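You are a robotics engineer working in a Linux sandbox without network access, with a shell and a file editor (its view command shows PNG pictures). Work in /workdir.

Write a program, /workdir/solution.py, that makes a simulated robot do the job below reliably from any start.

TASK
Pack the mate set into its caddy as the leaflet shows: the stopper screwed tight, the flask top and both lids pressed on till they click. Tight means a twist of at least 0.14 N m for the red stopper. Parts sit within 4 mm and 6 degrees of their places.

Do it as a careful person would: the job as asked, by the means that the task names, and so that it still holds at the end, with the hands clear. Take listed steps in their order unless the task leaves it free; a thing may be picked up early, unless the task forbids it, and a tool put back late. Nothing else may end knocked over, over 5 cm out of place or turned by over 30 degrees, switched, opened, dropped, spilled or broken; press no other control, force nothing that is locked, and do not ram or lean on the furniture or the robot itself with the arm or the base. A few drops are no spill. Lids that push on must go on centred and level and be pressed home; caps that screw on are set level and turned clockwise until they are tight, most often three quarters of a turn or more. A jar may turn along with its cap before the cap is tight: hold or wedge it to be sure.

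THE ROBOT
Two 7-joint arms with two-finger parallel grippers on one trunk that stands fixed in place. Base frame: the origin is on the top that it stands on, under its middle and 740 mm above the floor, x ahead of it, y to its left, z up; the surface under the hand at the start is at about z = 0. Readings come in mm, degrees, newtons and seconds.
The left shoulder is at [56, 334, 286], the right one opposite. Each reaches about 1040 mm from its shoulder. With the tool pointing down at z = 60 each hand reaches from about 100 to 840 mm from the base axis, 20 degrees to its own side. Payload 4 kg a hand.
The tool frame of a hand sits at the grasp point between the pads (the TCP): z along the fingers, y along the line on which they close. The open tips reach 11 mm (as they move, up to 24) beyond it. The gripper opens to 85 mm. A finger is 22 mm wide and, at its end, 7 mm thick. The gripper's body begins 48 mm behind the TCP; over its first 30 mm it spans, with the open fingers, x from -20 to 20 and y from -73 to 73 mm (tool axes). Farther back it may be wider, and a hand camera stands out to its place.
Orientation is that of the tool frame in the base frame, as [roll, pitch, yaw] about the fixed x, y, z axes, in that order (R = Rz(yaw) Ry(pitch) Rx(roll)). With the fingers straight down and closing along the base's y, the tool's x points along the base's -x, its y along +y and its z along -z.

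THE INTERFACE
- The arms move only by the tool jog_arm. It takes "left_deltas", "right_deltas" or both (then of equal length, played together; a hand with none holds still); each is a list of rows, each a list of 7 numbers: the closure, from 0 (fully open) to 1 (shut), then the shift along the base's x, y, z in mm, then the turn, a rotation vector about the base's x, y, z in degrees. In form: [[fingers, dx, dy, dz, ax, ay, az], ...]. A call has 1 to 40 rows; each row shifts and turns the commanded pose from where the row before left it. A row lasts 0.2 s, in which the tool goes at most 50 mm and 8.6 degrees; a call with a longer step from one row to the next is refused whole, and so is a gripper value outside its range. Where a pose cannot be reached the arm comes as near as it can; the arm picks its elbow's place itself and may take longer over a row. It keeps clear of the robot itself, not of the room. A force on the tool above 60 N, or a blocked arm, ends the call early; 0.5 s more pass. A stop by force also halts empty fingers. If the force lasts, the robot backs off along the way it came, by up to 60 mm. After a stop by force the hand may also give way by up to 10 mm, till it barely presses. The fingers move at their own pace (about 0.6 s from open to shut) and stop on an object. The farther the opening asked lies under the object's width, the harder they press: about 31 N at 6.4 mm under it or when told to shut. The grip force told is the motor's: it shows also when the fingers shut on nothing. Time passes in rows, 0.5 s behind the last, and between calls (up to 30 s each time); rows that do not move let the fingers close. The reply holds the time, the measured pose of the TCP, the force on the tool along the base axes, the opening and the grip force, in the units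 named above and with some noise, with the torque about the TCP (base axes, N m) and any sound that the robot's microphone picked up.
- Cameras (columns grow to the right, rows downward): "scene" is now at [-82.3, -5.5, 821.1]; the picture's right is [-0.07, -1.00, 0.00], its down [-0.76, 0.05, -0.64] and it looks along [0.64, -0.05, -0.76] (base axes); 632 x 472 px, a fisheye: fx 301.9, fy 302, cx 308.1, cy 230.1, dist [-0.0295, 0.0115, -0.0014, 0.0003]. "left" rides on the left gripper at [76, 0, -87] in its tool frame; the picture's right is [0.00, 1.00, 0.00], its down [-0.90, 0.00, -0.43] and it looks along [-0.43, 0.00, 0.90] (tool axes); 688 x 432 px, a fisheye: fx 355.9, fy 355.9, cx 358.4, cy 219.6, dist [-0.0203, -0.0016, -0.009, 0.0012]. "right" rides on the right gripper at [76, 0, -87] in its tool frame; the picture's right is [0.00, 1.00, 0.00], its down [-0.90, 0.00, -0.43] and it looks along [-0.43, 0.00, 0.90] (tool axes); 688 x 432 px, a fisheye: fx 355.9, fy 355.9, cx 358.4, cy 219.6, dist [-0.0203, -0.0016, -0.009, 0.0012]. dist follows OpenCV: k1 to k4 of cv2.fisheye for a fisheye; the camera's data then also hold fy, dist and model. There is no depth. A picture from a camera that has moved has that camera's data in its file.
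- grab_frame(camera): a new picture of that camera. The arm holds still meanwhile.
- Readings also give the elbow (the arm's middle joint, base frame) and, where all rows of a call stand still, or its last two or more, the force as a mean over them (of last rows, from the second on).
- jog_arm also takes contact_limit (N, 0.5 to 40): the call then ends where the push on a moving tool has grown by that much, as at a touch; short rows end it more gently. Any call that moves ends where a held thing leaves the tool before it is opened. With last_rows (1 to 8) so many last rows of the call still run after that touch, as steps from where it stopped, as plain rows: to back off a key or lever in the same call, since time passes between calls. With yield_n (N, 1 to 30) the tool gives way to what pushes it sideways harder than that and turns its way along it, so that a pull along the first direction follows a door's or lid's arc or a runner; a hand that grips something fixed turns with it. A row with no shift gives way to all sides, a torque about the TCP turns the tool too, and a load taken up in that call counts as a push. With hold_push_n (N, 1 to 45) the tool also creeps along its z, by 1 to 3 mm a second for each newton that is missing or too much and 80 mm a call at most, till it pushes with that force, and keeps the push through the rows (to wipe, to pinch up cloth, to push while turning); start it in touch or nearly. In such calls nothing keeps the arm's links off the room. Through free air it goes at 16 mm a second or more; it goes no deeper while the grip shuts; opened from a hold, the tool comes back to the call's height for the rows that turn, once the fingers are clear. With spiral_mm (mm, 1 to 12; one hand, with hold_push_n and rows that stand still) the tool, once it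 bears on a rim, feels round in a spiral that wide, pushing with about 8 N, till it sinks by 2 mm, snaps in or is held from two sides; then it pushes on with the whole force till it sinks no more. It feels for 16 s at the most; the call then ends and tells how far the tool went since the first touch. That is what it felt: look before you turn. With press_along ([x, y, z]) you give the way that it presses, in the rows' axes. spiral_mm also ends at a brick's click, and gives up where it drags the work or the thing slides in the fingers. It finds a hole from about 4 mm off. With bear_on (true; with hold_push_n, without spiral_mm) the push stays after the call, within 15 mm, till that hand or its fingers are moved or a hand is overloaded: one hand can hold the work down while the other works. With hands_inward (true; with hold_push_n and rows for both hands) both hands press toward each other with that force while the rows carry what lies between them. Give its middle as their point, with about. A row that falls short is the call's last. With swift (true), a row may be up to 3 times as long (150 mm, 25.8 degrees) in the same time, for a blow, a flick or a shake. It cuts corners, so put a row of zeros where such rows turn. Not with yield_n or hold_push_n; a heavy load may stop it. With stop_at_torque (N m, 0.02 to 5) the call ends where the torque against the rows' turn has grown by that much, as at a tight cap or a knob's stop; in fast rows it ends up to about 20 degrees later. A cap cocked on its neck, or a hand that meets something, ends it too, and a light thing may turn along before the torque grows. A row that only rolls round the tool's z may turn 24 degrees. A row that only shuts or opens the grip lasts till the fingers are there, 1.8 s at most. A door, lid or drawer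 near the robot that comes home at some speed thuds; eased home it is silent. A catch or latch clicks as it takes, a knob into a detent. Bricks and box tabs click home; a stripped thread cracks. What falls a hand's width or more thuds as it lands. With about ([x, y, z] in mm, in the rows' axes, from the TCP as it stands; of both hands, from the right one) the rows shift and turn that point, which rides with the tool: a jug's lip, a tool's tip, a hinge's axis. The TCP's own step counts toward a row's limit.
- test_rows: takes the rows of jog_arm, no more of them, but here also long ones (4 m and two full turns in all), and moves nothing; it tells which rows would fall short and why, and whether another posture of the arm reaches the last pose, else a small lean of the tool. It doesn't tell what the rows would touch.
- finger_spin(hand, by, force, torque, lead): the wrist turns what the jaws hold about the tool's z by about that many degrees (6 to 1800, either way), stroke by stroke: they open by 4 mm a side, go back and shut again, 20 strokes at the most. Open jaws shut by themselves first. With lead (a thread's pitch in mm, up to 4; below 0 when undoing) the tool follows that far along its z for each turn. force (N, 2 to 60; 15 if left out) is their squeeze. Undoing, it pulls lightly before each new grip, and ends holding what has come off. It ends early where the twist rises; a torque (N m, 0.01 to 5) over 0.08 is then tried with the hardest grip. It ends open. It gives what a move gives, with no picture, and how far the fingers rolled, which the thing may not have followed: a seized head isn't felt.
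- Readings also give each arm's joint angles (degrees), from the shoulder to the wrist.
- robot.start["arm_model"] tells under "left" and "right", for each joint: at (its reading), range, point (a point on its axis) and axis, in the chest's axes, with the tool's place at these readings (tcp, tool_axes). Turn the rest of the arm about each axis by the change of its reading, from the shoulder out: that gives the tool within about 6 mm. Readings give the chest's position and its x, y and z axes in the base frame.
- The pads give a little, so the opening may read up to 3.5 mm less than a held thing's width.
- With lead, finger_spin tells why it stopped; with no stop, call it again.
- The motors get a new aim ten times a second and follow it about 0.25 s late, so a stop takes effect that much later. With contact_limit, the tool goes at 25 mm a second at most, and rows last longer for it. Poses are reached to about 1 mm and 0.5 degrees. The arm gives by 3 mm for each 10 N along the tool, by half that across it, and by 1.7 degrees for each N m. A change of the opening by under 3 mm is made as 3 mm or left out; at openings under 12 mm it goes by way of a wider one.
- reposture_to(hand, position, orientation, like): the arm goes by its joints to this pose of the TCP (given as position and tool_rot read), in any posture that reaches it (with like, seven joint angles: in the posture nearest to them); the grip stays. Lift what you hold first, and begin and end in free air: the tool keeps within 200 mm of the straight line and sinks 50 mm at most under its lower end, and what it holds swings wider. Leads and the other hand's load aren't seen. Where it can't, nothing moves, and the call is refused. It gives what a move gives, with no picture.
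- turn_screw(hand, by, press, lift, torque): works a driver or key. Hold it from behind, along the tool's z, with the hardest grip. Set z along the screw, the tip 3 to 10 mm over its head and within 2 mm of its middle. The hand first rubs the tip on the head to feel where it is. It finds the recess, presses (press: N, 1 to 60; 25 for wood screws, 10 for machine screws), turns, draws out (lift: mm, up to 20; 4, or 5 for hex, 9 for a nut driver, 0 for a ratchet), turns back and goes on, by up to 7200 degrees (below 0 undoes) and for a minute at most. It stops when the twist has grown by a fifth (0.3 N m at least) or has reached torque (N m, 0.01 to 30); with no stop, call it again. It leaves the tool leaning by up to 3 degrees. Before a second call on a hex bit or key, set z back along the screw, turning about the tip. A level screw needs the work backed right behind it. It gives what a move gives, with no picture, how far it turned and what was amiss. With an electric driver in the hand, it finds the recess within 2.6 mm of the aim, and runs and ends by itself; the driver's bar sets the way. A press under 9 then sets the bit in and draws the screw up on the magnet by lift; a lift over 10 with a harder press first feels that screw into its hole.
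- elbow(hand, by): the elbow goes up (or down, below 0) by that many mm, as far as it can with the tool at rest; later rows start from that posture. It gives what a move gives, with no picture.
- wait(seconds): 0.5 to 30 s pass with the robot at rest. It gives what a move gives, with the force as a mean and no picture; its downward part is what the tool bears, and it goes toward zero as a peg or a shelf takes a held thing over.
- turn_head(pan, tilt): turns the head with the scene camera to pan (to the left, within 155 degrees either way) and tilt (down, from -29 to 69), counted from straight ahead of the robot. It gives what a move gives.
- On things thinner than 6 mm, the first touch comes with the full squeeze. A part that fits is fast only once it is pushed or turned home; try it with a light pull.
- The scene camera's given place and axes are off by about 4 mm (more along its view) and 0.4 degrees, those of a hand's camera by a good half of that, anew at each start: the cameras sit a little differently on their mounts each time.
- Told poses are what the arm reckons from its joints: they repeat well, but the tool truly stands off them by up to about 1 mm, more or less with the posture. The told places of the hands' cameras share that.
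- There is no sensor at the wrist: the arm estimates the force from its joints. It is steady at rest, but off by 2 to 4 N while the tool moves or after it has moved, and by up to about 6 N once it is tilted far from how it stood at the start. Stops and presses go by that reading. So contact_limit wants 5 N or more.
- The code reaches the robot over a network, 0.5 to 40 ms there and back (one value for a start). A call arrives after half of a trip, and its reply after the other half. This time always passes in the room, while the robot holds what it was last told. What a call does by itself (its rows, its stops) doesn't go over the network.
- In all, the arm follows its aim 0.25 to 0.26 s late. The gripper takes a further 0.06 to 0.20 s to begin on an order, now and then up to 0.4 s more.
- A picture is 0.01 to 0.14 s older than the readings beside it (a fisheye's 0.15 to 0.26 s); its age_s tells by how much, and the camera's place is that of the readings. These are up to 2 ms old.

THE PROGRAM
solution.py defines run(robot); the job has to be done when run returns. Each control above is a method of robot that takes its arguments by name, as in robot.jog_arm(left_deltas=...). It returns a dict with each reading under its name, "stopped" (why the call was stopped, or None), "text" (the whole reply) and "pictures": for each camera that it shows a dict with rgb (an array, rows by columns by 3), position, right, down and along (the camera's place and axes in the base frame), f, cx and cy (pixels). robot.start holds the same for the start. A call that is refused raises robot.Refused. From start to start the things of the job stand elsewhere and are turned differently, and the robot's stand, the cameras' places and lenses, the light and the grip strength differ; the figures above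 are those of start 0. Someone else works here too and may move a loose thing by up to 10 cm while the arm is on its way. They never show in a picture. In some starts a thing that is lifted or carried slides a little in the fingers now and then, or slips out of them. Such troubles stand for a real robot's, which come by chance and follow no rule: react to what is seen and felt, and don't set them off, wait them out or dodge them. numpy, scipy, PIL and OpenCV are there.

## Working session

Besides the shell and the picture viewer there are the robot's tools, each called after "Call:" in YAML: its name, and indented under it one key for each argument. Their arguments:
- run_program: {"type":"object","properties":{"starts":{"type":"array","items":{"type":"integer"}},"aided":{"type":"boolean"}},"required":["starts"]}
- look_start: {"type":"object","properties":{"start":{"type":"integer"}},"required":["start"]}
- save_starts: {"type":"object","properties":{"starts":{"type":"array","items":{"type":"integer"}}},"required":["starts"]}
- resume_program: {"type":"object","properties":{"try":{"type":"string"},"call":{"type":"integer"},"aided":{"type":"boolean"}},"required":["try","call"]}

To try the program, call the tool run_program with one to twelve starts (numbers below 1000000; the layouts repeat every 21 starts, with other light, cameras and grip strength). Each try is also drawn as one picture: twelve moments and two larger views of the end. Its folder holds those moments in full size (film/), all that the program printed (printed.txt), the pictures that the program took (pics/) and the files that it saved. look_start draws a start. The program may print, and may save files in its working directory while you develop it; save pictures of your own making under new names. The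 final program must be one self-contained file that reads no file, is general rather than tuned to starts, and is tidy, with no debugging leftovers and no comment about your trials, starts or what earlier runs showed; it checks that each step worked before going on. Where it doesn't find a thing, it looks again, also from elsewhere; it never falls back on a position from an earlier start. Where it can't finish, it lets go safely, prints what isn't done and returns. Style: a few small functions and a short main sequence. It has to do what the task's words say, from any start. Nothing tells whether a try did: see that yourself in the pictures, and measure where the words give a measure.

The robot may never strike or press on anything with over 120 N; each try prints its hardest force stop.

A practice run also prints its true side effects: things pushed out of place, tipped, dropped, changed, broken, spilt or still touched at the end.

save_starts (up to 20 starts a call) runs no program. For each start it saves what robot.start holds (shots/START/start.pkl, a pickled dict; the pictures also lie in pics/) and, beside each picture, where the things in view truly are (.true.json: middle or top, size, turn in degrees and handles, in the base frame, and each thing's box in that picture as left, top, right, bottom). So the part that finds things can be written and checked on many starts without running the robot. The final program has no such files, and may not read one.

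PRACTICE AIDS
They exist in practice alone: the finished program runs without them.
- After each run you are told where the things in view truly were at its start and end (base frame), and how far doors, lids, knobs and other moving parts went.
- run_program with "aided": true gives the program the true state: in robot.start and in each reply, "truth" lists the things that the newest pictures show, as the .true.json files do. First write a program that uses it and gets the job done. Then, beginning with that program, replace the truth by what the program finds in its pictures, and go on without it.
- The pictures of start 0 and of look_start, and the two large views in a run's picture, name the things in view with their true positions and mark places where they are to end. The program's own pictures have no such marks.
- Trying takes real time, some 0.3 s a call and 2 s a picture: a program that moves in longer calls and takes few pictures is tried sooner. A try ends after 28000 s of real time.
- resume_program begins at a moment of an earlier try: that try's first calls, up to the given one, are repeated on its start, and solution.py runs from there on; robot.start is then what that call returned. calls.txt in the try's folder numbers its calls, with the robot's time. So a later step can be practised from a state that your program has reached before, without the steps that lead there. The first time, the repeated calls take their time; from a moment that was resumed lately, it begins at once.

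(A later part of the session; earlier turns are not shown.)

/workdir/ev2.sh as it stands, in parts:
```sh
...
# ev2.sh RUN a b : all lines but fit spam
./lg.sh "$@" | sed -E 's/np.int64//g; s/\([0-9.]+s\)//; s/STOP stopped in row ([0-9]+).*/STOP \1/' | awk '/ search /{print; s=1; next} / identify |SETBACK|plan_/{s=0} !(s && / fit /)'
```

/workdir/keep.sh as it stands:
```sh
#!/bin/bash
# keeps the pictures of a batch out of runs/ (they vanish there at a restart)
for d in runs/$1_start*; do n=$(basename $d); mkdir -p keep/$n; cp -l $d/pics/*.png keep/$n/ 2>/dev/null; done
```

Call:
run_program:
  starts: [96,97,98,99,100,101,102,103,105,106,107,111]
  aided: true

```text
start 96: the program ran to its end; ended at 1072 s after 530 calls; force stops 0; side effects: none; picture: runs/033_start96/film.png
truly, at the start (base frame, mm): mate caddy middle [503.0, 98.0, 23.0], turned -71.0 degrees; blue flask middle [624.0, -242.0, 91.0], turned -50.0 degrees; green yerba tin middle [275.0, 197.0, 58.0], turned -50.0 degrees; white sugar tin middle [296.0, 339.0, 51.0], turned -60.0 degrees; small gourd middle [531.0, -212.0, 47.0], turned 130.0 degrees; metal straw middle [187.0, 159.0, 92.0], turned 135.0 degrees; straw brush middle [149.0, 201.0, 83.0], turned 135.0 degrees; red stopper middle [631.0, -21.0, 18.0], turned -148.0 degrees; flask top middle [727.0, -87.0, 35.0], turned 84.0 degrees; green tin lid middle [369.0, 260.0, 20.0], turned -75.0 degrees; white tin lid middle [211.0, 82.0, 19.0], turned 61.0 degrees; mate set leaflet middle [262.0, -194.0, 133.0], turned 131.0 degrees; flask board middle [671.0, -185.0, 4.0], turned 138.0 degrees; tin board middle [226.0, 240.0, 19.0], turned 135.0 degrees
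truly, at the end (base frame, mm): mate caddy middle [503.0, 98.0, 23.0], turned -71.0 degrees; blue flask middle [476.0, 204.0, 95.0], turned -2.0 degrees; green yerba tin middle [503.0, 137.0, 62.0], turned -124.0 degrees; white sugar tin middle [528.0, 76.0, 55.0], turned -64.0 degrees; small gourd middle [541.0, 4.0, 51.0], turned 150.0 degrees; metal straw middle [467.0, 88.0, 96.0], turned 105.0 degrees; straw brush middle [483.0, 31.0, 87.0], turned 112.0 degrees; red stopper middle [476.0, 204.0, 179.0], turned -83.0 degrees; flask top middle [476.0, 204.0, 179.0], turned 117.0 degrees; green tin lid middle [503.0, 137.0, 116.0], turned 4.0 degrees; white tin lid middle [528.0, 76.0, 101.0], turned -4.0 degrees
The mate set is packed.
clock 1072 real 1755 cpu 178 calls 530 pics 99 MB 250

start 97: the program ran to its end; ended at 919 s after 478 calls; force stops 0; side effects: none; picture: runs/033_start97/film.png
truly, at the start (base frame, mm): mate caddy middle [563.0, 74.0, 23.0], turned -46.0 degrees; blue flask middle [253.0, -96.0, 91.0], turned -178.0 degrees; green yerba tin middle [597.0, 341.0, 58.0], turned 136.0 degrees; white sugar tin middle [757.0, 322.0, 51.0], turned -109.0 degrees; small gourd middle [293.0, 62.0, 47.0], turned 21.0 degrees; metal straw middle [654.0, 379.0, 92.0], turned 45.0 degrees; straw brush middle [696.0, 417.0, 83.0], turned 45.0 degrees; red stopper middle [351.0, -59.0, 23.0], turned -63.0 degrees; flask top middle [411.0, -148.0, 35.0], turned -122.0 degrees; green tin lid middle [855.0, 355.0, 22.0], turned 6.0 degrees; white tin lid middle [747.0, 205.0, 22.0], turned 14.0 degrees; mate set leaflet middle [413.0, 416.0, 133.0], turned 51.0 degrees; flask board middle [311.0, -85.0, 4.0], turned 45.0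 degrees; tin board middle [735.0, 340.0, 19.0], turned 45.0 degrees
truly, at the end (base frame, mm): mate caddy middle [563.0, 74.0, 23.0], turned -46.0 degrees; blue flask middle [492.0, 157.0, 95.0], turned -136.0 degrees; green yerba tin middle [547.0, 108.0, 62.0], turned 136.0 degrees; white sugar tin middle [596.0, 64.0, 55.0], turned -173.0 degrees; small gourd middle [638.0, 5.0, 51.0], turned 51.0 degrees; metal straw middle [535.0, 49.0, 96.0], turned 13.0 degrees; straw brush middle [574.0, 7.0, 87.0], turned 0.0 degrees; flask top middle [492.0, 157.0, 179.0], turned -94.0 degrees; green tin lid middle [547.0, 108.0, 116.0], turned 51.0 degrees; white tin lid middle [596.0, 64.0, 101.0], turned -11.0 degrees; mate set leaflet middle [413.0, 416.0, 133.0], turned 51.0 degrees
The mate set is packed.
clock 919 real 1496 cpu 128 calls 478 pics 90 MB 233

start 98: the program ran to its end; ended at 919 s after 495 calls; force stops 0; side effects: none; picture: runs/033_start98/film.png
truly, at the start (base frame, mm): mate caddy middle [534.0, 291.0, 23.0], turned 180.0 degrees; blue flask middle [399.0, -94.0, 91.0], turned 0.0 degrees; green yerba tin middle [436.0, 432.0, 50.0], turned -56.0 degrees; white sugar tin middle [428.0, 698.0, 51.0], turned -176.0 degrees; small gourd middle [447.0, 90.0, 47.0], turned 29.0 degrees; metal straw middle [445.0, 580.0, 92.0], turned 90.0 degrees; straw brush middle [448.0, 637.0, 83.0], turned 90.0 degrees; red stopper middle [601.0, -50.0, 23.0], turned -153.0 degrees; flask top middle [497.0, -65.0, 35.0], turned 27.0 degrees; green tin lid middle [626.0, 718.0, 20.0], turned 148.0 degrees; white tin lid middle [583.0, 515.0, 22.0], turned 33.0 degrees; flask board middle [495.0, 8.0, 4.0], turned 95.0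 degrees; tin board middle [530.0, 610.0, 19.0], turned 90.0 degrees; sky-blue t-shirt middle [384.0, -273.0, 32.0], its own corners (two of the hem, then the upper outer ends) [[380.0, -194.0, 1.0], [388.0, -266.0, 1.0], [286.0, -322.0, 1.0], [461.0, -218.0, 1.0]], the middle of its top edge [362.0, -357.0, 5.0], 20% lying open; mate set leaflet middle [253.0, 354.0, 133.0], turned 90.0 degrees
truly, at the end (base frame, mm): mate caddy middle [534.0, 290.0, 23.0], turned 180.0 degrees; blue flask middle [644.0, 281.0, 95.0], turned 45.0 degrees; green yerba tin middle [571.0, 278.0, 62.0], turned -23.0 degrees; white sugar tin middle [505.0, 274.0, 55.0], turned 128.0 degrees; small gourd middle [432.0, 284.0, 51.0], turned 59.0 degrees; metal straw middle [537.0, 329.0, 96.0], turned 54.0 degrees; straw brush middle [477.0, 326.0, 87.0], turned 55.0 degrees; flask top middle [644.0, 281.0, 179.0], turned 66.0 degrees; green tin lid middle [571.0, 278.0, 116.0], turned 93.0 degrees; white tin lid middle [505.0, 274.0, 101.0], turned 9.0 degrees; mate set leaflet middle [253.0, 354.0, 133.0], turned 90.0 degrees
Setback: the brush doesn't seem to sit right
The mate set is packed.
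clock 919 real 1483 cpu 121 calls 495 pics 98 MB 225

start 99: the program ran to its end; ended at 1308 s after 620 calls; force stops 0; side effects: none; picture: runs/033_start99/film.png
truly, at the start (base frame, mm): mate caddy middle [444.0, -36.0, 23.0], turned -157.0 degrees; blue flask middle [212.0, -320.0, 29.0], turned 86.0 degrees; green yerba tin middle [434.0, 296.0, 58.0], turned 128.0 degrees; white sugar tin middle [602.0, 274.0, 22.0], turned -91.0 degrees; small gourd middle [396.0, -346.0, 47.0], turned -111.0 degrees; metal straw middle [331.0, 297.0, 92.0], turned 92.0 degrees; straw brush middle [332.0, 354.0, 83.0], turned 92.0 degrees; red stopper middle [281.0, -214.0, 17.0], turned 105.0 degrees; flask top middle [557.0, -386.0, 31.0], turned 130.0 degrees; green tin lid middle [557.0, 415.0, 18.0], turned 103.0 degrees; white tin lid middle [515.0, 274.0, 22.0], turned -4.0 degrees; flask board middle [426.0, -297.0, 4.0], turned 88.0 degrees; tin board middle [415.0, 330.0, 19.0], turned 92.0 degrees; mate set leaflet middle [163.0, -12.0, 133.0], turned 90.0 degrees
truly, at the end (base frame, mm): mate caddy middle [444.0, -36.0, 23.0], turned -157.0 degrees; blue flask middle [546.0, -1.0, 95.0], turned 136.0 degrees; green yerba tin middle [482.0, -34.0, 62.0], turned -119.0 degrees; white sugar tin middle [423.0, -63.0, 55.0], turned -137.0 degrees; small gourd middle [353.0, -82.0, 51.0], turned -77.0 degrees; metal straw middle [430.0, -2.0, 96.0], turned 27.0 degrees; straw brush middle [374.0, -27.0, 87.0], turned 43.0 degrees; flask top middle [546.0, -1.0, 179.0], turned 168.0 degrees; green tin lid middle [482.0, -34.0, 116.0], turned 88.0 degrees; white tin lid middle [423.0, -63.0, 101.0], turned -44.0 degrees; sky-blue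 t-shirt middle [284.0, -573.0, 32.0], its own corners (two of the hem, then the upper outer ends) [[280.0, -494.0, 1.0], [288.0, -566.0, 1.0], [186.0, -622.0, 1.0], [361.0, -518.0, 1.0]], the middle of its top edge [262.0, -657.0, 5.0], 20% lying open
Setback: the flask slipped out of the fingers
Setback: the brush doesn't seem to sit right
The mate set is packed.
clock 1308 real 2155 cpu 266 calls 620 pics 115 MB 242

start 100: the program ran to its end; ended at 1917 s after 653 calls; force stops 0; side effects: none; picture: runs/033_start100/film.png
truly, at the start (base frame, mm): mate caddy middle [496.0, 80.0, 23.0], turned -41.0 degrees; blue flask middle [194.0, -95.0, 91.0], turned 151.0 degrees; green yerba tin middle [643.0, 241.0, 50.0], turned -81.0 degrees; white sugar tin middle [722.0, 504.0, 43.0], turned 78.0 degrees; small gourd middle [359.0, -50.0, 47.0], turned 6.0 degrees; metal straw middle [675.0, 384.0, 92.0], turned 41.0 degrees; straw brush middle [720.0, 419.0, 83.0], turned 40.0 degrees; red stopper middle [418.0, -127.0, 23.0], turned -171.0 degrees; flask top middle [238.0, 18.0, 33.0], turned 49.0 degrees; green tin lid middle [817.0, 313.0, 22.0], turned 19.0 degrees; white tin lid middle [737.0, 205.0, 22.0], turned 106.0 degrees; mate set leaflet middle [402.0, 402.0, 133.0], turned 47.0 degrees; flask board middle [318.0, -107.0, 4.0], turned 63.0 degrees; tin board middle [753.0, 339.0, 19.0], turned 41.0 degrees
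truly, at the end (base frame, mm): mate caddy middle [497.0, 79.0, 23.0], turned -41.0 degrees; blue flask middle [421.0, 156.0, 95.0], turned -161.0 degrees; green yerba tin middle [285.0, 85.0, 26.0], turned -154.0 degrees; white sugar tin middle [530.0, 71.0, 55.0], turned 19.0 degrees; small gourd middle [359.0, -50.0, 47.0], turned 6.0 degrees; metal straw middle [675.0, 384.0, 92.0], turned 41.0 degrees; straw brush middle [720.0, 419.0, 83.0], turned 40.0 degrees; flask top middle [421.0, 156.0, 179.0], turned 123.0 degrees; green tin lid middle [817.0, 313.0, 22.0], turned 19.0 degrees; white tin lid middle [737.0, 205.0, 22.0], turned 106.0 degrees; mate set leaflet middle [402.0, 402.0, 133.0], turned 47.0 degrees
Setback: the green tin slipped out of the fingers
Setback: the green tin gets no nearer to its place
Setback: the green tin slipped out of the fingers
Setback: the green tin gets no nearer to its place
Setback: the green tin slipped out of the fingers
)
    ~~~~~~~~~~~^^^^^^
  File "solution.py", line 976, in fingers
    return self.jog([np.zeros(6)] * 3)
           ~~~~~~~~^^^^^^^^^^^^^^^^^^^
  File "solution.py", line 961, in jog
    return self.do("jog_arm", **{f"{self.side}_deltas": rows}, **options)
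           ~~~~~~~^^^^^^^^^^^^^^^^^^^^^^^^^^^^^^^^^^^^^^^^^^^^^^^^^^^^^^^
  File "solution.py", line 951, in do
    reply = self.cell.reply = getattr(self.cell.robot, control)(**arguments)
                              ~~~~~~~~~~~~~~~~~~~~~~~~~~~~~~~~~^^^^^^^^^^^^^
  File "solution.py", line 1827, in call
    if _S['clock']>1900: raise RuntimeError('too long')
                         ^^^^^^^^^^^^^^^^^^^^^^^^^^^^^^
RuntimeError: too long

clock 1917 real 3199 cpu 795 calls 654 pics 119 MB 241

start 101: the program ran to its end; ended at 1014 s after 514 calls; force stops 0; side effects: none; picture: runs/033_start101/film.png
truly, at the start (base frame, mm): mate caddy middle [495.0, 185.0, 23.0], turned -106.0 degrees; blue flask middle [920.0, 143.0, 91.0], turned -80.0 degrees; green yerba tin middle [315.0, 160.0, 58.0], turned -159.0 degrees; white sugar tin middle [341.0, 47.0, 43.0], turned -57.0 degrees; small gourd middle [758.0, 198.0, 47.0], turned 6.0 degrees; metal straw middle [258.0, 108.0, 92.0], turned 174.0 degrees; straw brush middle [201.0, 117.0, 83.0], turned 173.0 degrees; red stopper middle [778.0, 284.0, 23.0], turned 140.0 degrees; flask top middle [948.0, 52.0, 31.0], turned 106.0 degrees; green tin lid middle [137.0, 140.0, 22.0], turned -27.0 degrees; white tin lid middle [296.0, 270.0, 22.0], turned 174.0 degrees; mate set leaflet middle [540.0, -99.0, 133.0], turned -180.0 degrees; tin board middle [237.0, 196.0, 19.0], turned 174.0 degrees
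truly, at the end (base frame, mm): mate caddy middle [495.0, 185.0, 23.0], turned -106.0 degrees; blue flask middle [533.0, 287.0, 95.0], turned -13.0 degrees; green yerba tin middle [517.0, 216.0, 62.0], turned 130.0 degrees; white sugar tin middle [503.0, 152.0, 55.0], turned 17.0 degrees; small gourd middle [472.0, 85.0, 51.0], turned -6.0 degrees; metal straw middle [459.0, 197.0, 96.0], turned -150.0 degrees; straw brush middle [442.0, 137.0, 87.0], turned 153.0 degrees; flask top middle [533.0, 287.0, 179.0], turned 176.0 degrees; green tin lid middle [517.0, 216.0, 116.0], turned -15.0 degrees; white tin lid middle [503.0, 152.0, 101.0], turned 157.0 degrees
The mate set is packed.
clock 1014 real 1628 cpu 154 calls 514 pics 96 MB 233

start 102: the program ran to its end; ended at 1001 s after 511 calls; force stops 0; side effects: none; picture: runs/033_start102/film.png
truly, at the start (base frame, mm): mate caddy middle [572.0, 124.0, 23.0], turned 49.0 degrees; blue flask middle [316.0, 32.0, 91.0], turned -110.0 degrees; green yerba tin middle [614.0, 335.0, 58.0], turned -46.0 degrees; white sugar tin middle [792.0, 392.0, 51.0], turned 102.0 degrees; small gourd middle [428.0, -61.0, 47.0], turned 116.0 degrees; metal straw middle [654.0, 379.0, 92.0], turned 45.0 degrees; straw brush middle [696.0, 417.0, 83.0], turned 45.0 degrees; red stopper middle [410.0, -203.0, 18.0], turned -141.0 degrees; flask top middle [333.0, -102.0, 35.0], turned -57.0 degrees; green tin lid middle [882.0, 352.0, 20.0], turned 22.0 degrees; white tin lid middle [778.0, 257.0, 22.0], turned 48.0 degrees; flask board middle [317.0, -71.0, 4.0], turned 39.0 degrees; mate set leaflet middle [405.0, 385.0, 133.0], turned 52.0 degrees
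truly, at the end (base frame, mm): mate caddy middle [572.0, 124.0, 23.0], turned 49.0 degrees; blue flask middle [494.0, 47.0, 95.0], turned -120.0 degrees; green yerba tin middle [540.0, 104.0, 62.0], turned 121.0 degrees; white sugar tin middle [580.0, 157.0, 55.0], turned 145.0 degrees; small gourd middle [634.0, 204.0, 51.0], turned 155.0 degrees; metal straw middle [599.0, 96.0, 96.0], turned 23.0 degrees; straw brush middle [637.0, 142.0, 87.0], turned 16.0 degrees; flask top middle [494.0, 47.0, 179.0], turned -24.0 degrees; green tin lid middle [540.0, 104.0, 116.0], turned -115.0 degrees; white tin lid middle [580.0, 157.0, 101.0], turned 30.0 degrees; mate set leaflet middle [405.0, 385.0, 133.0], turned 52.0 degrees
Setback: the hand met something on its way to the flask top
The mate set is packed.
clock 1001 real 1663 cpu 150 calls 511 pics 95 MB 232

start 103: the program ran to its end; ended at 1906 s after 861 calls; force stops 0; side effects: none; picture: runs/033_start103/film.png
truly, at the start (base frame, mm): mate caddy middle [533.0, 193.0, 23.0], turned 72.0 degrees; blue flask middle [868.0, -53.0, 29.0], turned 1.0 degrees; green yerba tin middle [379.0, 279.0, 50.0], turned -71.0 degrees; white sugar tin middle [158.0, 144.0, 51.0], turned -111.0 degrees; small gourd middle [718.0, 75.0, 43.0], turned 74.0 degrees; metal straw middle [266.0, 80.0, 92.0], turned -176.0 degrees; straw brush middle [209.0, 79.0, 83.0], turned -176.0 degrees; red stopper middle [917.0, 340.0, 18.0], turned 170.0 degrees; flask top middle [766.0, 286.0, 35.0], turned -134.0 degrees; green tin lid middle [166.0, 287.0, 20.0], turned -46.0 degrees; white tin lid middle [254.0, 232.0, 22.0], turned 26.0 degrees; mate set leaflet middle [477.0, -106.0, 133.0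], turned 176.0 degrees; tin board middle [231.0, 163.0, 19.0], turned -176.0 degrees
truly, at the end (base frame, mm): mate caddy middle [533.0, 193.0, 23.0], turned 72.0 degrees; blue flask middle [491.0, 94.0, 95.0], turned -61.0 degrees; green yerba tin middle [511.0, 162.0, 62.0], turned -63.0 degrees; white sugar tin middle [528.0, 227.0, 55.0], turned -64.0 degrees; small gourd middle [552.0, 292.0, 59.0], turned 61.0 degrees; metal straw middle [266.0, 80.0, 92.0], turned -176.0 degrees; straw brush middle [209.0, 79.0, 83.0], turned -176.0 degrees; flask top middle [491.0, 94.0, 179.0], turned -165.0 degrees; green tin lid middle [511.0, 162.0, 116.0], turned 53.0 degrees; white tin lid middle [527.0, 227.0, 101.0], turned -79.0 degrees
Setback: the gourd slipped out of the fingers
Setback: the gourd isn't where it was
Setback: the gourd isn't where it was
Setback: the gourd isn't where it was
Setback: the gourd isn't where it was
Setback: the gourd isn't where it was
Setback: the gourd isn't where it was
, 3].tolist(), like=joints.tolist(),
    ~~~~~~~^^^^^^^^^^^^^^^^^^^^^^^^^^^^^^^^^^^^^^^^^^^^^^^^^^^^^^^^^^^^^^^^^^^^^^^^^^^^^^^^^^^^^
            orientation=Rotation.from_matrix(tool[:3, :3]).as_euler("xyz", degrees=True).tolist())
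            ^^^^^^^^^^^^^^^^^^^^^^^^^^^^^^^^^^^^^^^^^^^^^^^^^^^^^^^^^^^^^^^^^^^^^^^^^^^^^^^^^^^^^^
  File "solution.py", line 951, in do
    reply = self.cell.reply = getattr(self.cell.robot, control)(**arguments)
                              ~~~~~~~~~~~~~~~~~~~~~~~~~~~~~~~~~^^^^^^^^^^^^^
  File "solution.py", line 1827, in call
    if _S['clock']>1900: raise RuntimeError('too long')
                         ^^^^^^^^^^^^^^^^^^^^^^^^^^^^^^
RuntimeError: too long

clock 1906 real 2673 cpu 339 calls 862 pics 172 MB 281

start 105: the program ran to its end; ended at 1902 s after 842 calls; force stops 0; side effects: mt brush on the floor; picture: runs/033_start105/film.png
truly, at the start (base frame, mm): mate caddy middle [537.0, 64.0, 23.0], turned -70.0 degrees; blue flask middle [185.0, -81.0, 91.0], turned -81.0 degrees; green yerba tin middle [733.0, 331.0, 58.0], turned 45.0 degrees; white sugar tin middle [824.0, 487.0, 22.0], turned -47.0 degrees; small gourd middle [350.0, -20.0, 47.0], turned -38.0 degrees; metal straw middle [654.0, 379.0, 92.0], turned 45.0 degrees; straw brush middle [696.0, 417.0, 83.0], turned 45.0 degrees; red stopper middle [394.0, -230.0, 18.0], turned 47.0 degrees; flask top middle [414.0, -82.0, 35.0], turned -56.0 degrees; green tin lid middle [863.0, 338.0, 22.0], turned 170.0 degrees; white tin lid middle [663.0, 174.0, 14.0], turned 131.0 degrees; flask board middle [316.0, -90.0, 4.0], turned 42.0 degrees; mate set leaflet middle [341.0, 342.0, 133.0], turned 54.0 degrees
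truly, at the end (base frame, mm): mate caddy middle [538.0, 64.0, 23.0], turned -70.0 degrees; blue flask middle [508.0, 167.0, 95.0], turned -37.0 degrees; green yerba tin middle [537.0, 102.0, 62.0], turned -155.0 degrees; white sugar tin middle [564.0, 41.0, 55.0], turned 61.0 degrees; small gourd middle [579.0, -29.0, 51.0], turned -22.0 degrees; metal straw middle [502.0, 54.0, 96.0], turned 4.0 degrees; flask top middle [508.0, 167.0, 179.0], turned -26.0 degrees; green tin lid middle [537.0, 102.0, 116.0], turned -88.0 degrees; white tin lid middle [564.0, 41.0, 101.0], turned 122.0 degrees; mate set leaflet middle [341.0, 342.0, 133.0], turned 54.0 degrees
Setback: the brush slipped out of the fingers
Setback: the brush isn't where it was
Setback: the brush isn't where it was
Setback: the brush isn't where it was
Setback: the brush isn't where it was
Setback: the brush isn't where it was
tion.py", line 1137, in sweep
    views.append(arm.look_at(spots[best], 310, cost))
                 ~~~~~~~~~~~^^^^^^^^^^^^^^^^^^^^^^^^
  File "solution.py", line 997, in look_at
    return self.look()
           ~~~~~~~~~^^
  File "solution.py", line 979, in look
    self.do("wait", seconds=0.5)
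    ~~~~~~~^^^^^^^^^^^^^^^^^^^^^
  File "solution.py", line 951, in do
    reply = self.cell.reply = getattr(self.cell.robot, control)(**arguments)
                              ~~~~~~~~~~~~~~~~~~~~~~~~~~~~~~~~~^^^^^^^^^^^^^
  File "solution.py", line 1827, in call
    if _S['clock']>1900: raise RuntimeError('too long')
                         ^^^^^^^^^^^^^^^^^^^^^^^^^^^^^^
RuntimeError: too long

clock 1902 real 2995 cpu 492 calls 843 pics 170 MB 259

start 106: the program ran to its end; ended at 911 s after 470 calls; force stops 0; side effects: none; picture: runs/033_start106/film.png
truly, at the start (base frame, mm): mate caddy middle [538.0, -187.0, 23.0], turned -49.0 degrees; blue flask middle [298.0, -574.0, 29.0], turned -82.0 degrees; green yerba tin middle [506.0, 31.0, 58.0], turned 174.0 degrees; white sugar tin middle [503.0, 148.0, 51.0], turned -95.0 degrees; small gourd middle [482.0, -429.0, 47.0], turned 38.0 degrees; metal straw middle [445.0, 91.0, 92.0], turned 87.0 degrees; straw brush middle [451.0, 148.0, 83.0], turned 86.0 degrees; red stopper middle [667.0, -559.0, 18.0], turned -69.0 degrees; flask top middle [559.0, -539.0, 35.0], turned -147.0 degrees; green tin lid middle [654.0, 202.0, 19.0], turned -10.0 degrees; white tin lid middle [599.0, 29.0, 22.0], turned -30.0 degrees; flask board middle [527.0, -508.0, 4.0], turned 94.0 degrees; tin board middle [531.0, 116.0, 19.0], turned 87.0 degrees; mate set leaflet middle [263.0, -223.0, 133.0], turned 88.0 degrees; sky-blue t-shirt middle [384.0, -773.0, 32.0], its own corners (two of the hem, then the upper outer ends) [[380.0, -694.0, 1.0], [388.0, -766.0, 1.0], [286.0, -822.0, 1.0], [461.0, -718.0, 1.0]], the middle of its top edge [362.0, -857.0, 5.0], 20% lying open
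truly, at the end (base frame, mm): mate caddy middle [538.0, -188.0, 23.0], turned -49.0 degrees; blue flask middle [473.0, -101.0, 95.0], turned -157.0 degrees; green yerba tin middle [524.0, -153.0, 62.0], turned 157.0 degrees; white sugar tin middle [570.0, -200.0, 55.0], turned -108.0 degrees; small gourd middle [610.0, -261.0, 51.0], turned 68.0 degrees; metal straw middle [508.0, -211.0, 96.0], turned 58.0 degrees; straw brush middle [548.0, -256.0, 87.0], turned 52.0 degrees; flask top middle [473.0, -101.0, 179.0], turned -100.0 degrees; green tin lid middle [524.0, -153.0, 116.0], turned -5.0 degrees; white tin lid middle [570.0, -200.0, 101.0], turned -115.0 degrees; sky-blue t-shirt middle [384.0, -773.0, 32.0], its own corners (two of the hem, then the upper outer ends) [[380.0, -694.0, 1.0], [388.0, -766.0, 1.0], [286.0, -822.0, 1.0], [461.0, -718.0, 1.0]], the middle of its top edge [362.0, -857.0, 5.0], 20% lying open
The mate set is packed.
clock 910 real 1470 cpu 117 calls 470 pics 88 MB 219

start 107: the program ran to its end; ended at 1182 s after 563 calls; force stops 0; side effects: none; picture: runs/033_start107/film.png
truly, at the start (base frame, mm): mate caddy middle [520.0, 239.0, 23.0], turned -40.0 degrees; blue flask middle [812.0, 180.0, 91.0], turned -145.0 degrees; green yerba tin middle [287.0, 183.0, 58.0], turned 175.0 degrees; white sugar tin middle [76.0, 186.0, 22.0], turned -93.0 degrees; small gourd middle [652.0, 74.0, 31.0], turned 117.0 degrees; metal straw middle [259.0, 105.0, 92.0], turned 175.0 degrees; straw brush middle [202.0, 113.0, 83.0], turned 175.0 degrees; red stopper middle [741.0, 252.0, 23.0], turned 97.0 degrees; flask top middle [952.0, 285.0, 31.0], turned 159.0 degrees; green tin lid middle [241.0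, 271.0, 22.0], turned 139.0 degrees; white tin lid middle [323.0, 267.0, 22.0], turned -102.0 degrees; mate set leaflet middle [413.0, -86.0, 133.0], turned 171.0 degrees; tin board middle [237.0, 192.0, 19.0], turned 175.0 degrees
truly, at the end (base frame, mm): mate caddy middle [520.0, 239.0, 23.0], turned -40.0 degrees; blue flask middle [443.0, 316.0, 95.0], turned -30.0 degrees; green yerba tin middle [500.0, 272.0, 62.0], turned 99.0 degrees; white sugar tin middle [554.0, 232.0, 55.0], turned 109.0 degrees; small gourd middle [602.0, 178.0, 51.0], turned 121.0 degrees; metal straw middle [493.0, 212.0, 96.0], turned -148.0 degrees; straw brush middle [537.0, 174.0, 87.0], turned -175.0 degrees; flask top middle [443.0, 316.0, 179.0], turned -144.0 degrees; green tin lid middle [500.0, 272.0, 116.0], turned 60.0 degrees; white tin lid middle [554.0, 232.0, 101.0], turned -89.0 degrees
Setback: the brush doesn't seem to sit right
Setback: the brush doesn't seem to sit right
The mate set is packed.
clock 1182 real 1906 cpu 217 calls 563 pics 103 MB 226

start 111: the program ran to its end; ended at 1102 s after 543 calls; force stops 0; side effects: none; picture: runs/033_start111/film.png
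truly, at the start (base frame, mm): mate caddy middle [615.0, -215.0, 23.0], turned -110.0 degrees; blue flask middle [685.0, -704.0, 29.0], turned 17.0 degrees; green yerba tin middle [456.0, -48.0, 50.0], turned 48.0 degrees; white sugar tin middle [523.0, 194.0, 51.0], turned 44.0 degrees; small gourd middle [390.0, -494.0, 43.0], turned -37.0 degrees; metal straw middle [464.0, 90.0, 92.0], turned 88.0 degrees; straw brush middle [469.0, 147.0, 83.0], turned 88.0 degrees; red stopper middle [490.0, -451.0, 23.0], turned 146.0 degrees; flask top middle [664.0, -434.0, 32.0], turned -92.0 degrees; green tin lid middle [646.0, 226.0, 20.0], turned -2.0 degrees; white tin lid middle [599.0, 96.0, 22.0], turned 43.0 degrees; mate set leaflet middle [257.0, -215.0, 133.0], turned 93.0 degrees; tin board middle [550.0, 117.0, 19.0], turned 88.0 degrees; flask board middle [530.0, -490.0, 4.0], turned 90.0 degrees
truly, at the end (base frame, mm): mate caddy middle [615.0, -215.0, 23.0], turned -110.0 degrees; blue flask middle [661.0, -117.0, 95.0], turned -18.0 degrees; green yerba tin middle [640.0, -185.0, 62.0], turned -12.0 degrees; white sugar tin middle [620.0, -249.0, 55.0], turned 8.0 degrees; small gourd middle [585.0, -313.0, 51.0], turned 9.0 degrees; metal straw middle [579.0, -201.0, 96.0], turned 56.0 degrees; straw brush middle [558.0, -257.0, 87.0], turned 80.0 degrees; flask top middle [661.0, -117.0, 179.0], turned -64.0 degrees; green tin lid middle [640.0, -185.0, 116.0], turned -79.0 degrees; white tin lid middle [620.0, -249.0, 101.0], turned 16.0 degrees; sky-blue t-shirt middle [384.0, -773.0, 32.0], its own corners (two of the hem, then the upper outer ends) [[380.0, -694.0, 1.0], [388.0, -766.0, 1.0], [286.0, -822.0, 1.0], [461.0, -718.0, 1.0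]], the middle of its top edge [362.0, -857.0, 5.0], 20% lying open
The mate set is packed.
clock 1102 real 1802 cpu 193 calls 543 pics 101 MB 227
```

```bash
cd /workdir; ./keep.sh 033; grep -E "SETBACK|plan_move|identify green|measure_grip green" runs/033_start100/log.txt | sed -E 's/ +/ /g; s/np.int64//g' | awk '$1>250' | cut -c1-150
```

```text
 253 565.7 plan_move green tin left (12, 180) h83 cost 1.0 (2.0s)
 262 584.1 identify green tin [642.8 240. 49.3] T0 err[-0.2 -1. -0.7] t0 share 0.85 like 0.52 (2.0s)
 262 584.1 plan_move green tin left (12, 180) h83 cost 1.0 (1.3s)
 272 600.4 measure_grip green tin share 0.80 grip [13. 0.4 81.5] was [13.9 0. 81.5] tilted 0.1 [642.9 241.2 99.8] T0 err[-1.1 0.2 -0.2] t0 (1.0s)
 273 604.2 SETBACK the green tin slipped out of the fingers
 284 618.4 plan_move green tin left (130, 0) h9 cost 0.9 DRAW (25.8s)
 294 661.1 identify green tin [643.1 79. 26.2] T90 err[-0.9 -0. 0.2] t90 share 0.80 like 0.65 (2.3s)
 294 661.1 plan_move green tin left (125, 180) h36 cost 4.7 SPARE [366.3 620.4 26. ] (24.8s)
 304 702.7 measure_grip green tin share 0.77 grip [35.1 0.2 -8.2] was [36.4 0. -8.4] tilted 0.4 [644.2 78.5 76.3] T90 err[ 0.2 -0.5 0.3] t90 (1.0s)
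 310 723.6 measure_grip green tin share 0.73 grip [34.9 0.2 -8. ] was [35.1 0.2 -8.2] tilted 0.1 [269.7 129.9 96. ] T90 err[-1.3 0.9 1. ] t90 (0.9s)
 314 731.3 plan_move green tin right (75, 0) h48 cost 3.0 SPARE [306.2 95.5 26. ] (23.3s)
 327 782.5 identify green tin [268.1 127.9 26.2] T89 err[-0.9 0.9 0.2] t90 share 0.90 like 0.63 (2.1s)
 327 782.5 plan_move green tin right (75, 0) h58 cost 3.2 SPARE [648. 124. 0.] (17.9s)
 338 819.8 measure_grip green tin share 0.79 grip [-55. 0.2 24.7] was [-53.9 0. 25.6] tilted 0.6 [268. 126.9 76.7] T90 err[-0. 0.9 0.7] t90 (0.9s)
 341 831.6 measure_grip green tin share 0.77 grip [-55.1 0.2 24.6] was [-55. 0.2 24.7] tilted 0.1 [270.1 129.3 95.8] T90 err[0.1 0.3 0.8] t90 (1.0s)
 345 839.7 plan_move green tin right (75, 180) h48 cost 3.0 SPARE [306.2 95.5 26. ] (21.8s)
 354 876.3 identify green tin [272.2 133.2 26.1] T89 err[-0.8 1.2 0.1] t90 share 0.83 like 0.65 (2.3s)
 354 876.3 plan_move green tin right (75, 180) h48 cost 3.0 SPARE [306.2 95.5 26. ] (22.9s)
 364 914.1 measure_grip green tin share 0.72 grip [42.8 0.2 23.5] was [42.8 0. 23. ] tilted 0.8 [271.3 133.8 76.4] T89 err[-1.7 0.8 0.4] t90 (0.8s)
 367 924.3 measure_grip green tin share 0.74 grip [42.8 0.2 23.6] was [42.8 0.2 23.5] tilted 0.1 [269.2 129.6 96. ] T90 err[-1.8 0.6 1. ] t91 (0.8s)
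 371 931.8 plan_move green tin right (75, 180) h48 cost 3.0 SPARE [306.2 95.5 26. ] (23.8s)
 381 971.8 identify green tin [272.5 131.3 26.1] T90 err[-0.5 1.3 0.1] t90 share 0.82 like 0.62 (2.2s)
 381 971.8 plan_move green tin right (88, 180) h46 cost 3.7 SPARE [306.2 95.5 26. ] (22.3s)
 392 1015.1 measure_grip green tin share 0.64 grip [45.1 0.2 13.5] was [45.1 0. 12.8] tilted 0.9 [271.8 131.6 75.8] T89 err[-1.2 0.6 -0.2] t90 (0.8s)
 395 1025.1 measure_grip green tin share 0.66 grip [45. 0.3 13.8] was [45.1 0.2 13.5] tilted 0.0 [269.7 130.2 95.8] T90 err[-1.3 0.2 0.8] t91 (0.8s)
 399 1032.8 SETBACK the green tin gets no nearer to its place
 399 1032.8 plan_move green tin left (105, 180) h42 cost 3.9 SPARE [306.2 95.5 26. ] (23.7s)
 412 1081.4 identify green tin [269.4 128.1 25.9] T89 err[-0.6 0.1 -0.1] t90 share 0.77 like 0.66 (2.1s)
 412 1081.4 plan_move green tin left (105, 180) h42 cost 3.9 SPARE [306.2 95.5 26. ] (26.8s)
 423 1127.1 measure_grip green tin share 0.71 grip [43.3 0.3 -3.3] was [44.2 0. -1.2] tilted 1.6 [268.8 128.1 76.7] T90 err[-1.2 0.1 0.7] t90 (0.9s)
 426 1137.2 measure_grip green tin share 0.71 grip [43.3 0.3 -3.1] was [43.3 0.3 -3.3] tilted 0.2 [269.5 129.9 96.3] T90 err[-1.5 0.9 1.3] t90 (0.8s)
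 430 1144.8 plan_move green tin right (105, 180) h42 cost 3.9 SPARE [306.2 95.5 26. ] (25.6s)
 443 1197.7 identify green tin [272.3 132.4 25.8] T89 err[-0.7 0.4 -0.2] t90 share 0.82 like 0.64 (2.2s)
 443 1197.7 plan_move green tin right (75, 0) h48 cost 3.0 SPARE [306.2 95.5 26. ] (22.8s)
 453 1236.2 SETBACK the green tin slipped out of the fingers
 467 1262.7 plan_move green tin right (62, 0) h53 cost 3.8 SPARE [144. 166. 0.] (22.0s)
 481 1313.5 identify green tin [309.3 136.3 25.8] T90 err[-0.7 1.3 -0.2] t90 share 0.91 like 0.63 (2.1s)
 481 1313.5 plan_move green tin right (88, 0) h46 cost 4.2 SPARE [306.2 95.5 26. ] (19.5s)
 492 1351.7 measure_grip green tin share 0.74 grip [-45.4 0.3 11.6] was [-45.1 0. 12.7] tilted 0.9 [310.3 136.5 76. ] T91 err[-0.7 0.5 -0. ] t90 (0.9s
 495 1363.1 measure_grip green tin share 0.75 grip [-45.5 0.2 11.5] was [-45.4 0.3 11.6] tilted 0.1 [269.9 129.9 96.2] T90 err[-0.1 0.9 0.2] t89 (0.9s
 499 1370.8 plan_move green tin left (105, 180) h42 cost 3.9 SPARE [366.3 620.4 26. ] (25.6s)
 512 1421.7 identify green tin [259.5 118.3 25.2] T89 err[-0.5 0.3 -0.8] t90 share 0.88 like 0.66 (2.1s)
 512 1421.7 plan_move green tin left (105, 180) h42 cost 3.9 SPARE [306.2 95.5 26. ] (24.6s)
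 523 1467.9 measure_grip green tin share 0.69 grip [43.1 -0.1 0.2] was [44. 0. -0.4] tilted 0.5 [259.4 119. 74.3] T88 err[-1.6 1. -0.7] t90 (0.8s)
 526 1478.7 measure_grip green tin share 0.69 grip [43.1 -0.1 0.2] was [43.1 -0.1 0.2] tilted 0.1 [269.8 130.1 96.2] T90 err[-1.2 1.1 -0.8] t91 (0.9s)
 530 1486.4 plan_move green tin left (88, 180) h46 cost 3.7 SPARE [ 223. -278.3 26. ] (24.9s)
 539 1525.7 identify green tin [271.8 130. 25.7] T90 err[-1.2 0. -0.3] t90 share 0.85 like 0.67 (2.2s)
 539 1525.7 plan_move green tin left (105, 0) h42 cost 4.8 SPARE [306.2 95.5 26. ] (25.5s)
 549 1567.1 measure_grip green tin share 0.82 grip [-43.3 0.3 -1.6] was [-43.3 0. -0.3] tilted 1.2 [272.2 130.1 75.3] T91 err[0.2 0.1 0.3] t90 (0.7s)
 552 1577.5 measure_grip green tin share 0.79 grip [-43.2 0.4 -1.8] was [-43.3 0.3 -1.6] tilted 0.1 [269.2 130.3 96.3] T90 err[-0.8 0.3 0.3] t89 (0.8s
 556 1585.0 plan_move green tin right (105, 180) h42 cost 3.9 SPARE [306.2 95.5 26. ] (23.4s)
 571 1639.8 identify green tin [264.1 123.8 25.7] T90 err[-0.9 0.8 -0.3] t90 share 0.82 like 0.65 (2.2s)
 571 1639.8 plan_move green tin right (75, 180) h48 cost 3.0 SPARE [306.2 95.5 26. ] (20.6s)
 581 1675.6 measure_grip green tin share 0.70 grip [43.8 0.4 22.4] was [43.9 0. 22.2] tilted 0.9 [263.9 123.4 76.6] T89 err[-1.1 0.4 0.6] t90 (0.7s)
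 584 1685.4 measure_grip green tin share 0.75 grip [43.9 0.4 22.4] was [43.8 0.4 22.4] tilted 0.0 [270.3 130.1 96.3] T90 err[-0.7 1.1 0.3] t91 (0.8s)
 588 1693.0 SETBACK the green tin gets no nearer to its place
 588 1693.0 plan_move green tin right (105, 180) h42 cost 3.9 SPARE [306.2 95.5 26. ] (21.1s)
 598 1731.0 identify green tin [268.4 128.6 25.7] T90 err[-0.6 0.6 -0.3] t90 share 0.76 like 0.67 (2.3s)
 598 1731.0 plan_move green tin right (105, 180) h42 cost 3.9 SPARE [306.2 95.5 26. ] (22.0s)
 611 1776.4 measure_grip green tin share 0.71 grip [42.1 0.2 -3. ] was [43.5 0. -1.1] tilted 1.5 [267.5 128.5 76.5] T91 err[-1.5 1.5 0.5] t90 (1.0s)
 614 1786.6 measure_grip green tin share 0.71 grip [42.1 0.2 -2.8] was [42.1 0.2 -3. ] tilted 0.2 [269.7 129.5 95.3] T90 err[-1.3 1.5 0.3] t90 (0.8s)
 618 1794.0 plan_move green tin right (62, 180) h84 cost 4.4 (21.3s)
 627 1830.5 identify green tin [272.4 131.7 25.9] T90 err[-0.6 0.7 -0.1] t90 share 0.80 like 0.66 (2.3s)
 627 1830.5 plan_move green tin right (62, 0) h84 cost 5.2 (18.4s)
 638 1868.2 measure_grip green tin share 0.78 grip [-67.2 0.3 53.4] was [-66.6 0. 53.4] tilted 0.1 [273.3 132. 76.5] T90 err[0.3 1. 0.5] t90 (0.9s)
 639 1873.2 SETBACK the green tin slipped out of the fingers
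 652 1893.0 plan_move green tin right (62, 180) h61 cost 2.6 SPARE [144. 166. 0.] (21.3s)
```

```bash
cd /workdir; grep -E "SETBACK|plan_move|identify gourd|measure_grip gourd|search gourd|seen_at_seat gourd" runs/033_start103/log.txt | sed -E 's/ +/ /g; s/np.int64//g' | awk '$1>440' | cut -c1-150 | head -30; echo; grep -E "SETBACK|plan_move|measure_grip brush|HEARD" runs/033_start105/log.txt | sed -E 's/ +/ /g; s/np.int64//g' | awk '$1>500' | cut -c1-150 | head
```

```text
 442 997.2 search gourd v2 [0.37, 0.36, 0.34, 0.33] [597.7 411.7 36.2] T104 err[ 45.7 119.7 -22.8] t50 (0.2s)
 451 1012.8 search gourd v4 [0.29, 0.28, 0.27, 0.27] [772.1 277.6 34.7] T103 err[220.1 -14.4 -24.3] t50 (0.4s)
 478 1067.5 search gourd v10 [0.4, 0.39, 0.39, 0.39] [ -90.1 -185.4 35.9] T92 err[-642.1 -477.4 -23.1] t50 (0.5s)
 481 1073.7 search gourd v11 [0.4, 0.39, 0.39, 0.38] [ -97.4 -271.8 31.2] T98 err[-649.4 -563.8 -27.8] t50 (0.5s)
 481 1073.7 plan_move gourd right (37, 180) h84 cost 5.6 (9.0s)
 493 1104.6 search gourd v2 [0.33, 0.33, 0.33, 0.32] [ -59.8 -385.9 42.9] T83 err[-611.8 -677.9 -16.1] t50 (0.5s)
 493 1104.6 SETBACK the gourd isn't where it was
 502 1123.1 search gourd v2 [0.33, 0.31, 0.31, 0.31] [-103.6 -366.1 32.9] T101 err[-655.6 -658.1 -26.1] t50 (0.2s)
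 505 1127.6 search gourd v3 [0.32, 0.31, 0.31, 0.29] [ -97.9 -219.9 35.6] T96 err[-649.9 -511.9 -23.4] t50 (0.3s)
 535 1185.5 search gourd v10 [0.35, 0.33, 0.33, 0.32] [-113.1 197.9 40.1] T8 err[-665.1 -94.1 -18.9] t50 (0.5s)
 538 1190.6 search gourd v11 [0.38, 0.34, 0.34, 0.34] [-117.5 186.6 48.5] T7 err[-669.5 -105.4 -10.5] t50 (0.6s)
 538 1190.6 plan_move gourd left (12, 180) h83 cost 2.9 (2.5s)
 545 1203.8 search gourd v2 [0.33, 0.31, 0.31, 0.31] [-113.1 266.9 46.7] T4 err[-665.1 -25.1 -12.3] t50 (0.5s)
 545 1203.8 SETBACK the gourd isn't where it was
 554 1221.0 search gourd v2 [0.35, 0.31, 0.31, 0.3] [-71.3 409.5 36.3] T98 err[-623.3 117.5 -22.7] t50 (0.2s)
 566 1247.7 search gourd v4 [0.33, 0.33, 0.32, 0.32] [-107.1 45.4 44.4] T78 err[-659.1 -246.6 -14.6] t50 (0.3s)
 593 1299.2 search gourd v11 [0.33, 0.33, 0.33, 0.33] [-107.5 92.5 35.2] T100 err[-659.5 -199.5 -23.8] t50 (0.5s)
 603 1319.8 search gourd v13 [0.34, 0.33, 0.33, 0.32] [-118.6 -146.2 41.1] T95 err[-670.6 -438.2 -17.9] t50 (0.5s)
 603 1319.8 plan_move gourd left (75, 180) h75 cost 5.4 (8.9s)
 614 1352.4 search gourd v2 [0.35, 0.33, 0.33, 0.32] [-100.6 -22.4 44.5] T71 err[-652.6 -314.4 -14.5] t50 (0.5s)
 614 1352.4 SETBACK the gourd isn't where it was
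 626 1379.8 search gourd v2 [0.35, 0.35, 0.34, 0.34] [-102.3 -113.2 31.4] T94 err[-654.3 -405.2 -27.6] t50 (0.2s)
 638 1417.0 search gourd v3 [0.33, 0.31, 0.31, 0.31] [ -98. -358.1 39.9] T3 err[-650. -650.1 -19.1] t50 (0.3s)
 661 1462.2 search gourd v8 [0.36, 0.36, 0.34, 0.34] [-73.7 194. 40.9] T92 err[-625.7 -98. -18.1] t50 (0.3s)
 668 1473.8 search gourd v10 [0.36, 0.33, 0.31, 0.31] [853.5 410. 34.2] T101 err[301.5 118. -24.8] t50 (0.5s)
 668 1473.8 plan_move gourd left (75, 180) h75 cost 5.3 (7.1s)
 676 1496.4 search gourd v2 [0.33, 0.28, 0.25, 0.25] [771.1 421.5 40.5] T72 err[219.1 129.5 -18.5] t50 (0.4s)
 676 1496.4 SETBACK the gourd isn't where it was
 688 1520.3 search gourd v2 [0.35, 0.33, 0.32, 0.32] [946.1 418.6 30.9] T96 err[394.1 126.6 -28.1] t50 (0.2s)
 691 1524.1 search gourd v3 [0.37, 0.36, 0.35, 0.34] [943.8 422.4 30.3] T97 err[391.8 130.4 -28.7] t50 (0.3s)

 501 1172.0 plan_move straw left (0, 0) h134 cost 0.8 (0.2s)
 511 1191.2 plan_move straw left (0, 0) h134 cost 0.8 (0.3s)
 535 1226.8 plan_move brush left (0, 0) h134 cost 0.5 (0.3s)
 544 1244.0 plan_move brush left (0, 0) h134 cost 0.5 (0.3s)
 554 1259.2 measure_grip brush share 0.95 grip [ 1.3 0.4 134.1] was [ -0.4 0. 133.8] tilted 0.6 [697.3 416.8 133.5] T3 err[ 0.3 -0.2 0.5] t3 (0.6s)
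 555 1261.9 repost carry>go>travel>hop l p[640.9 198.3 311. ] F[-0.7 -0.9 2.7] w0.0 q[13 41 -1 46 2 92 31] STOP stopped (left hand): the held thing le
 555 1261.9 SETBACK the brush slipped out of the fingers
 556 1263.8 jog_ar recover>find_again>fingers l p[642.6 204.7 305.6] F[-2.1 0.3 2.2] w85.1 HEARD thud
 557 1265.3 jog_ar recover>find_again>fingers r p[ 225.9 -615.9 372.8] F[-0.8 0. -2.3] w85.1 HEARD thud
 607 1354.5 plan_move brush left (50, 0) h149 cost 3.0 (29.8s)
```

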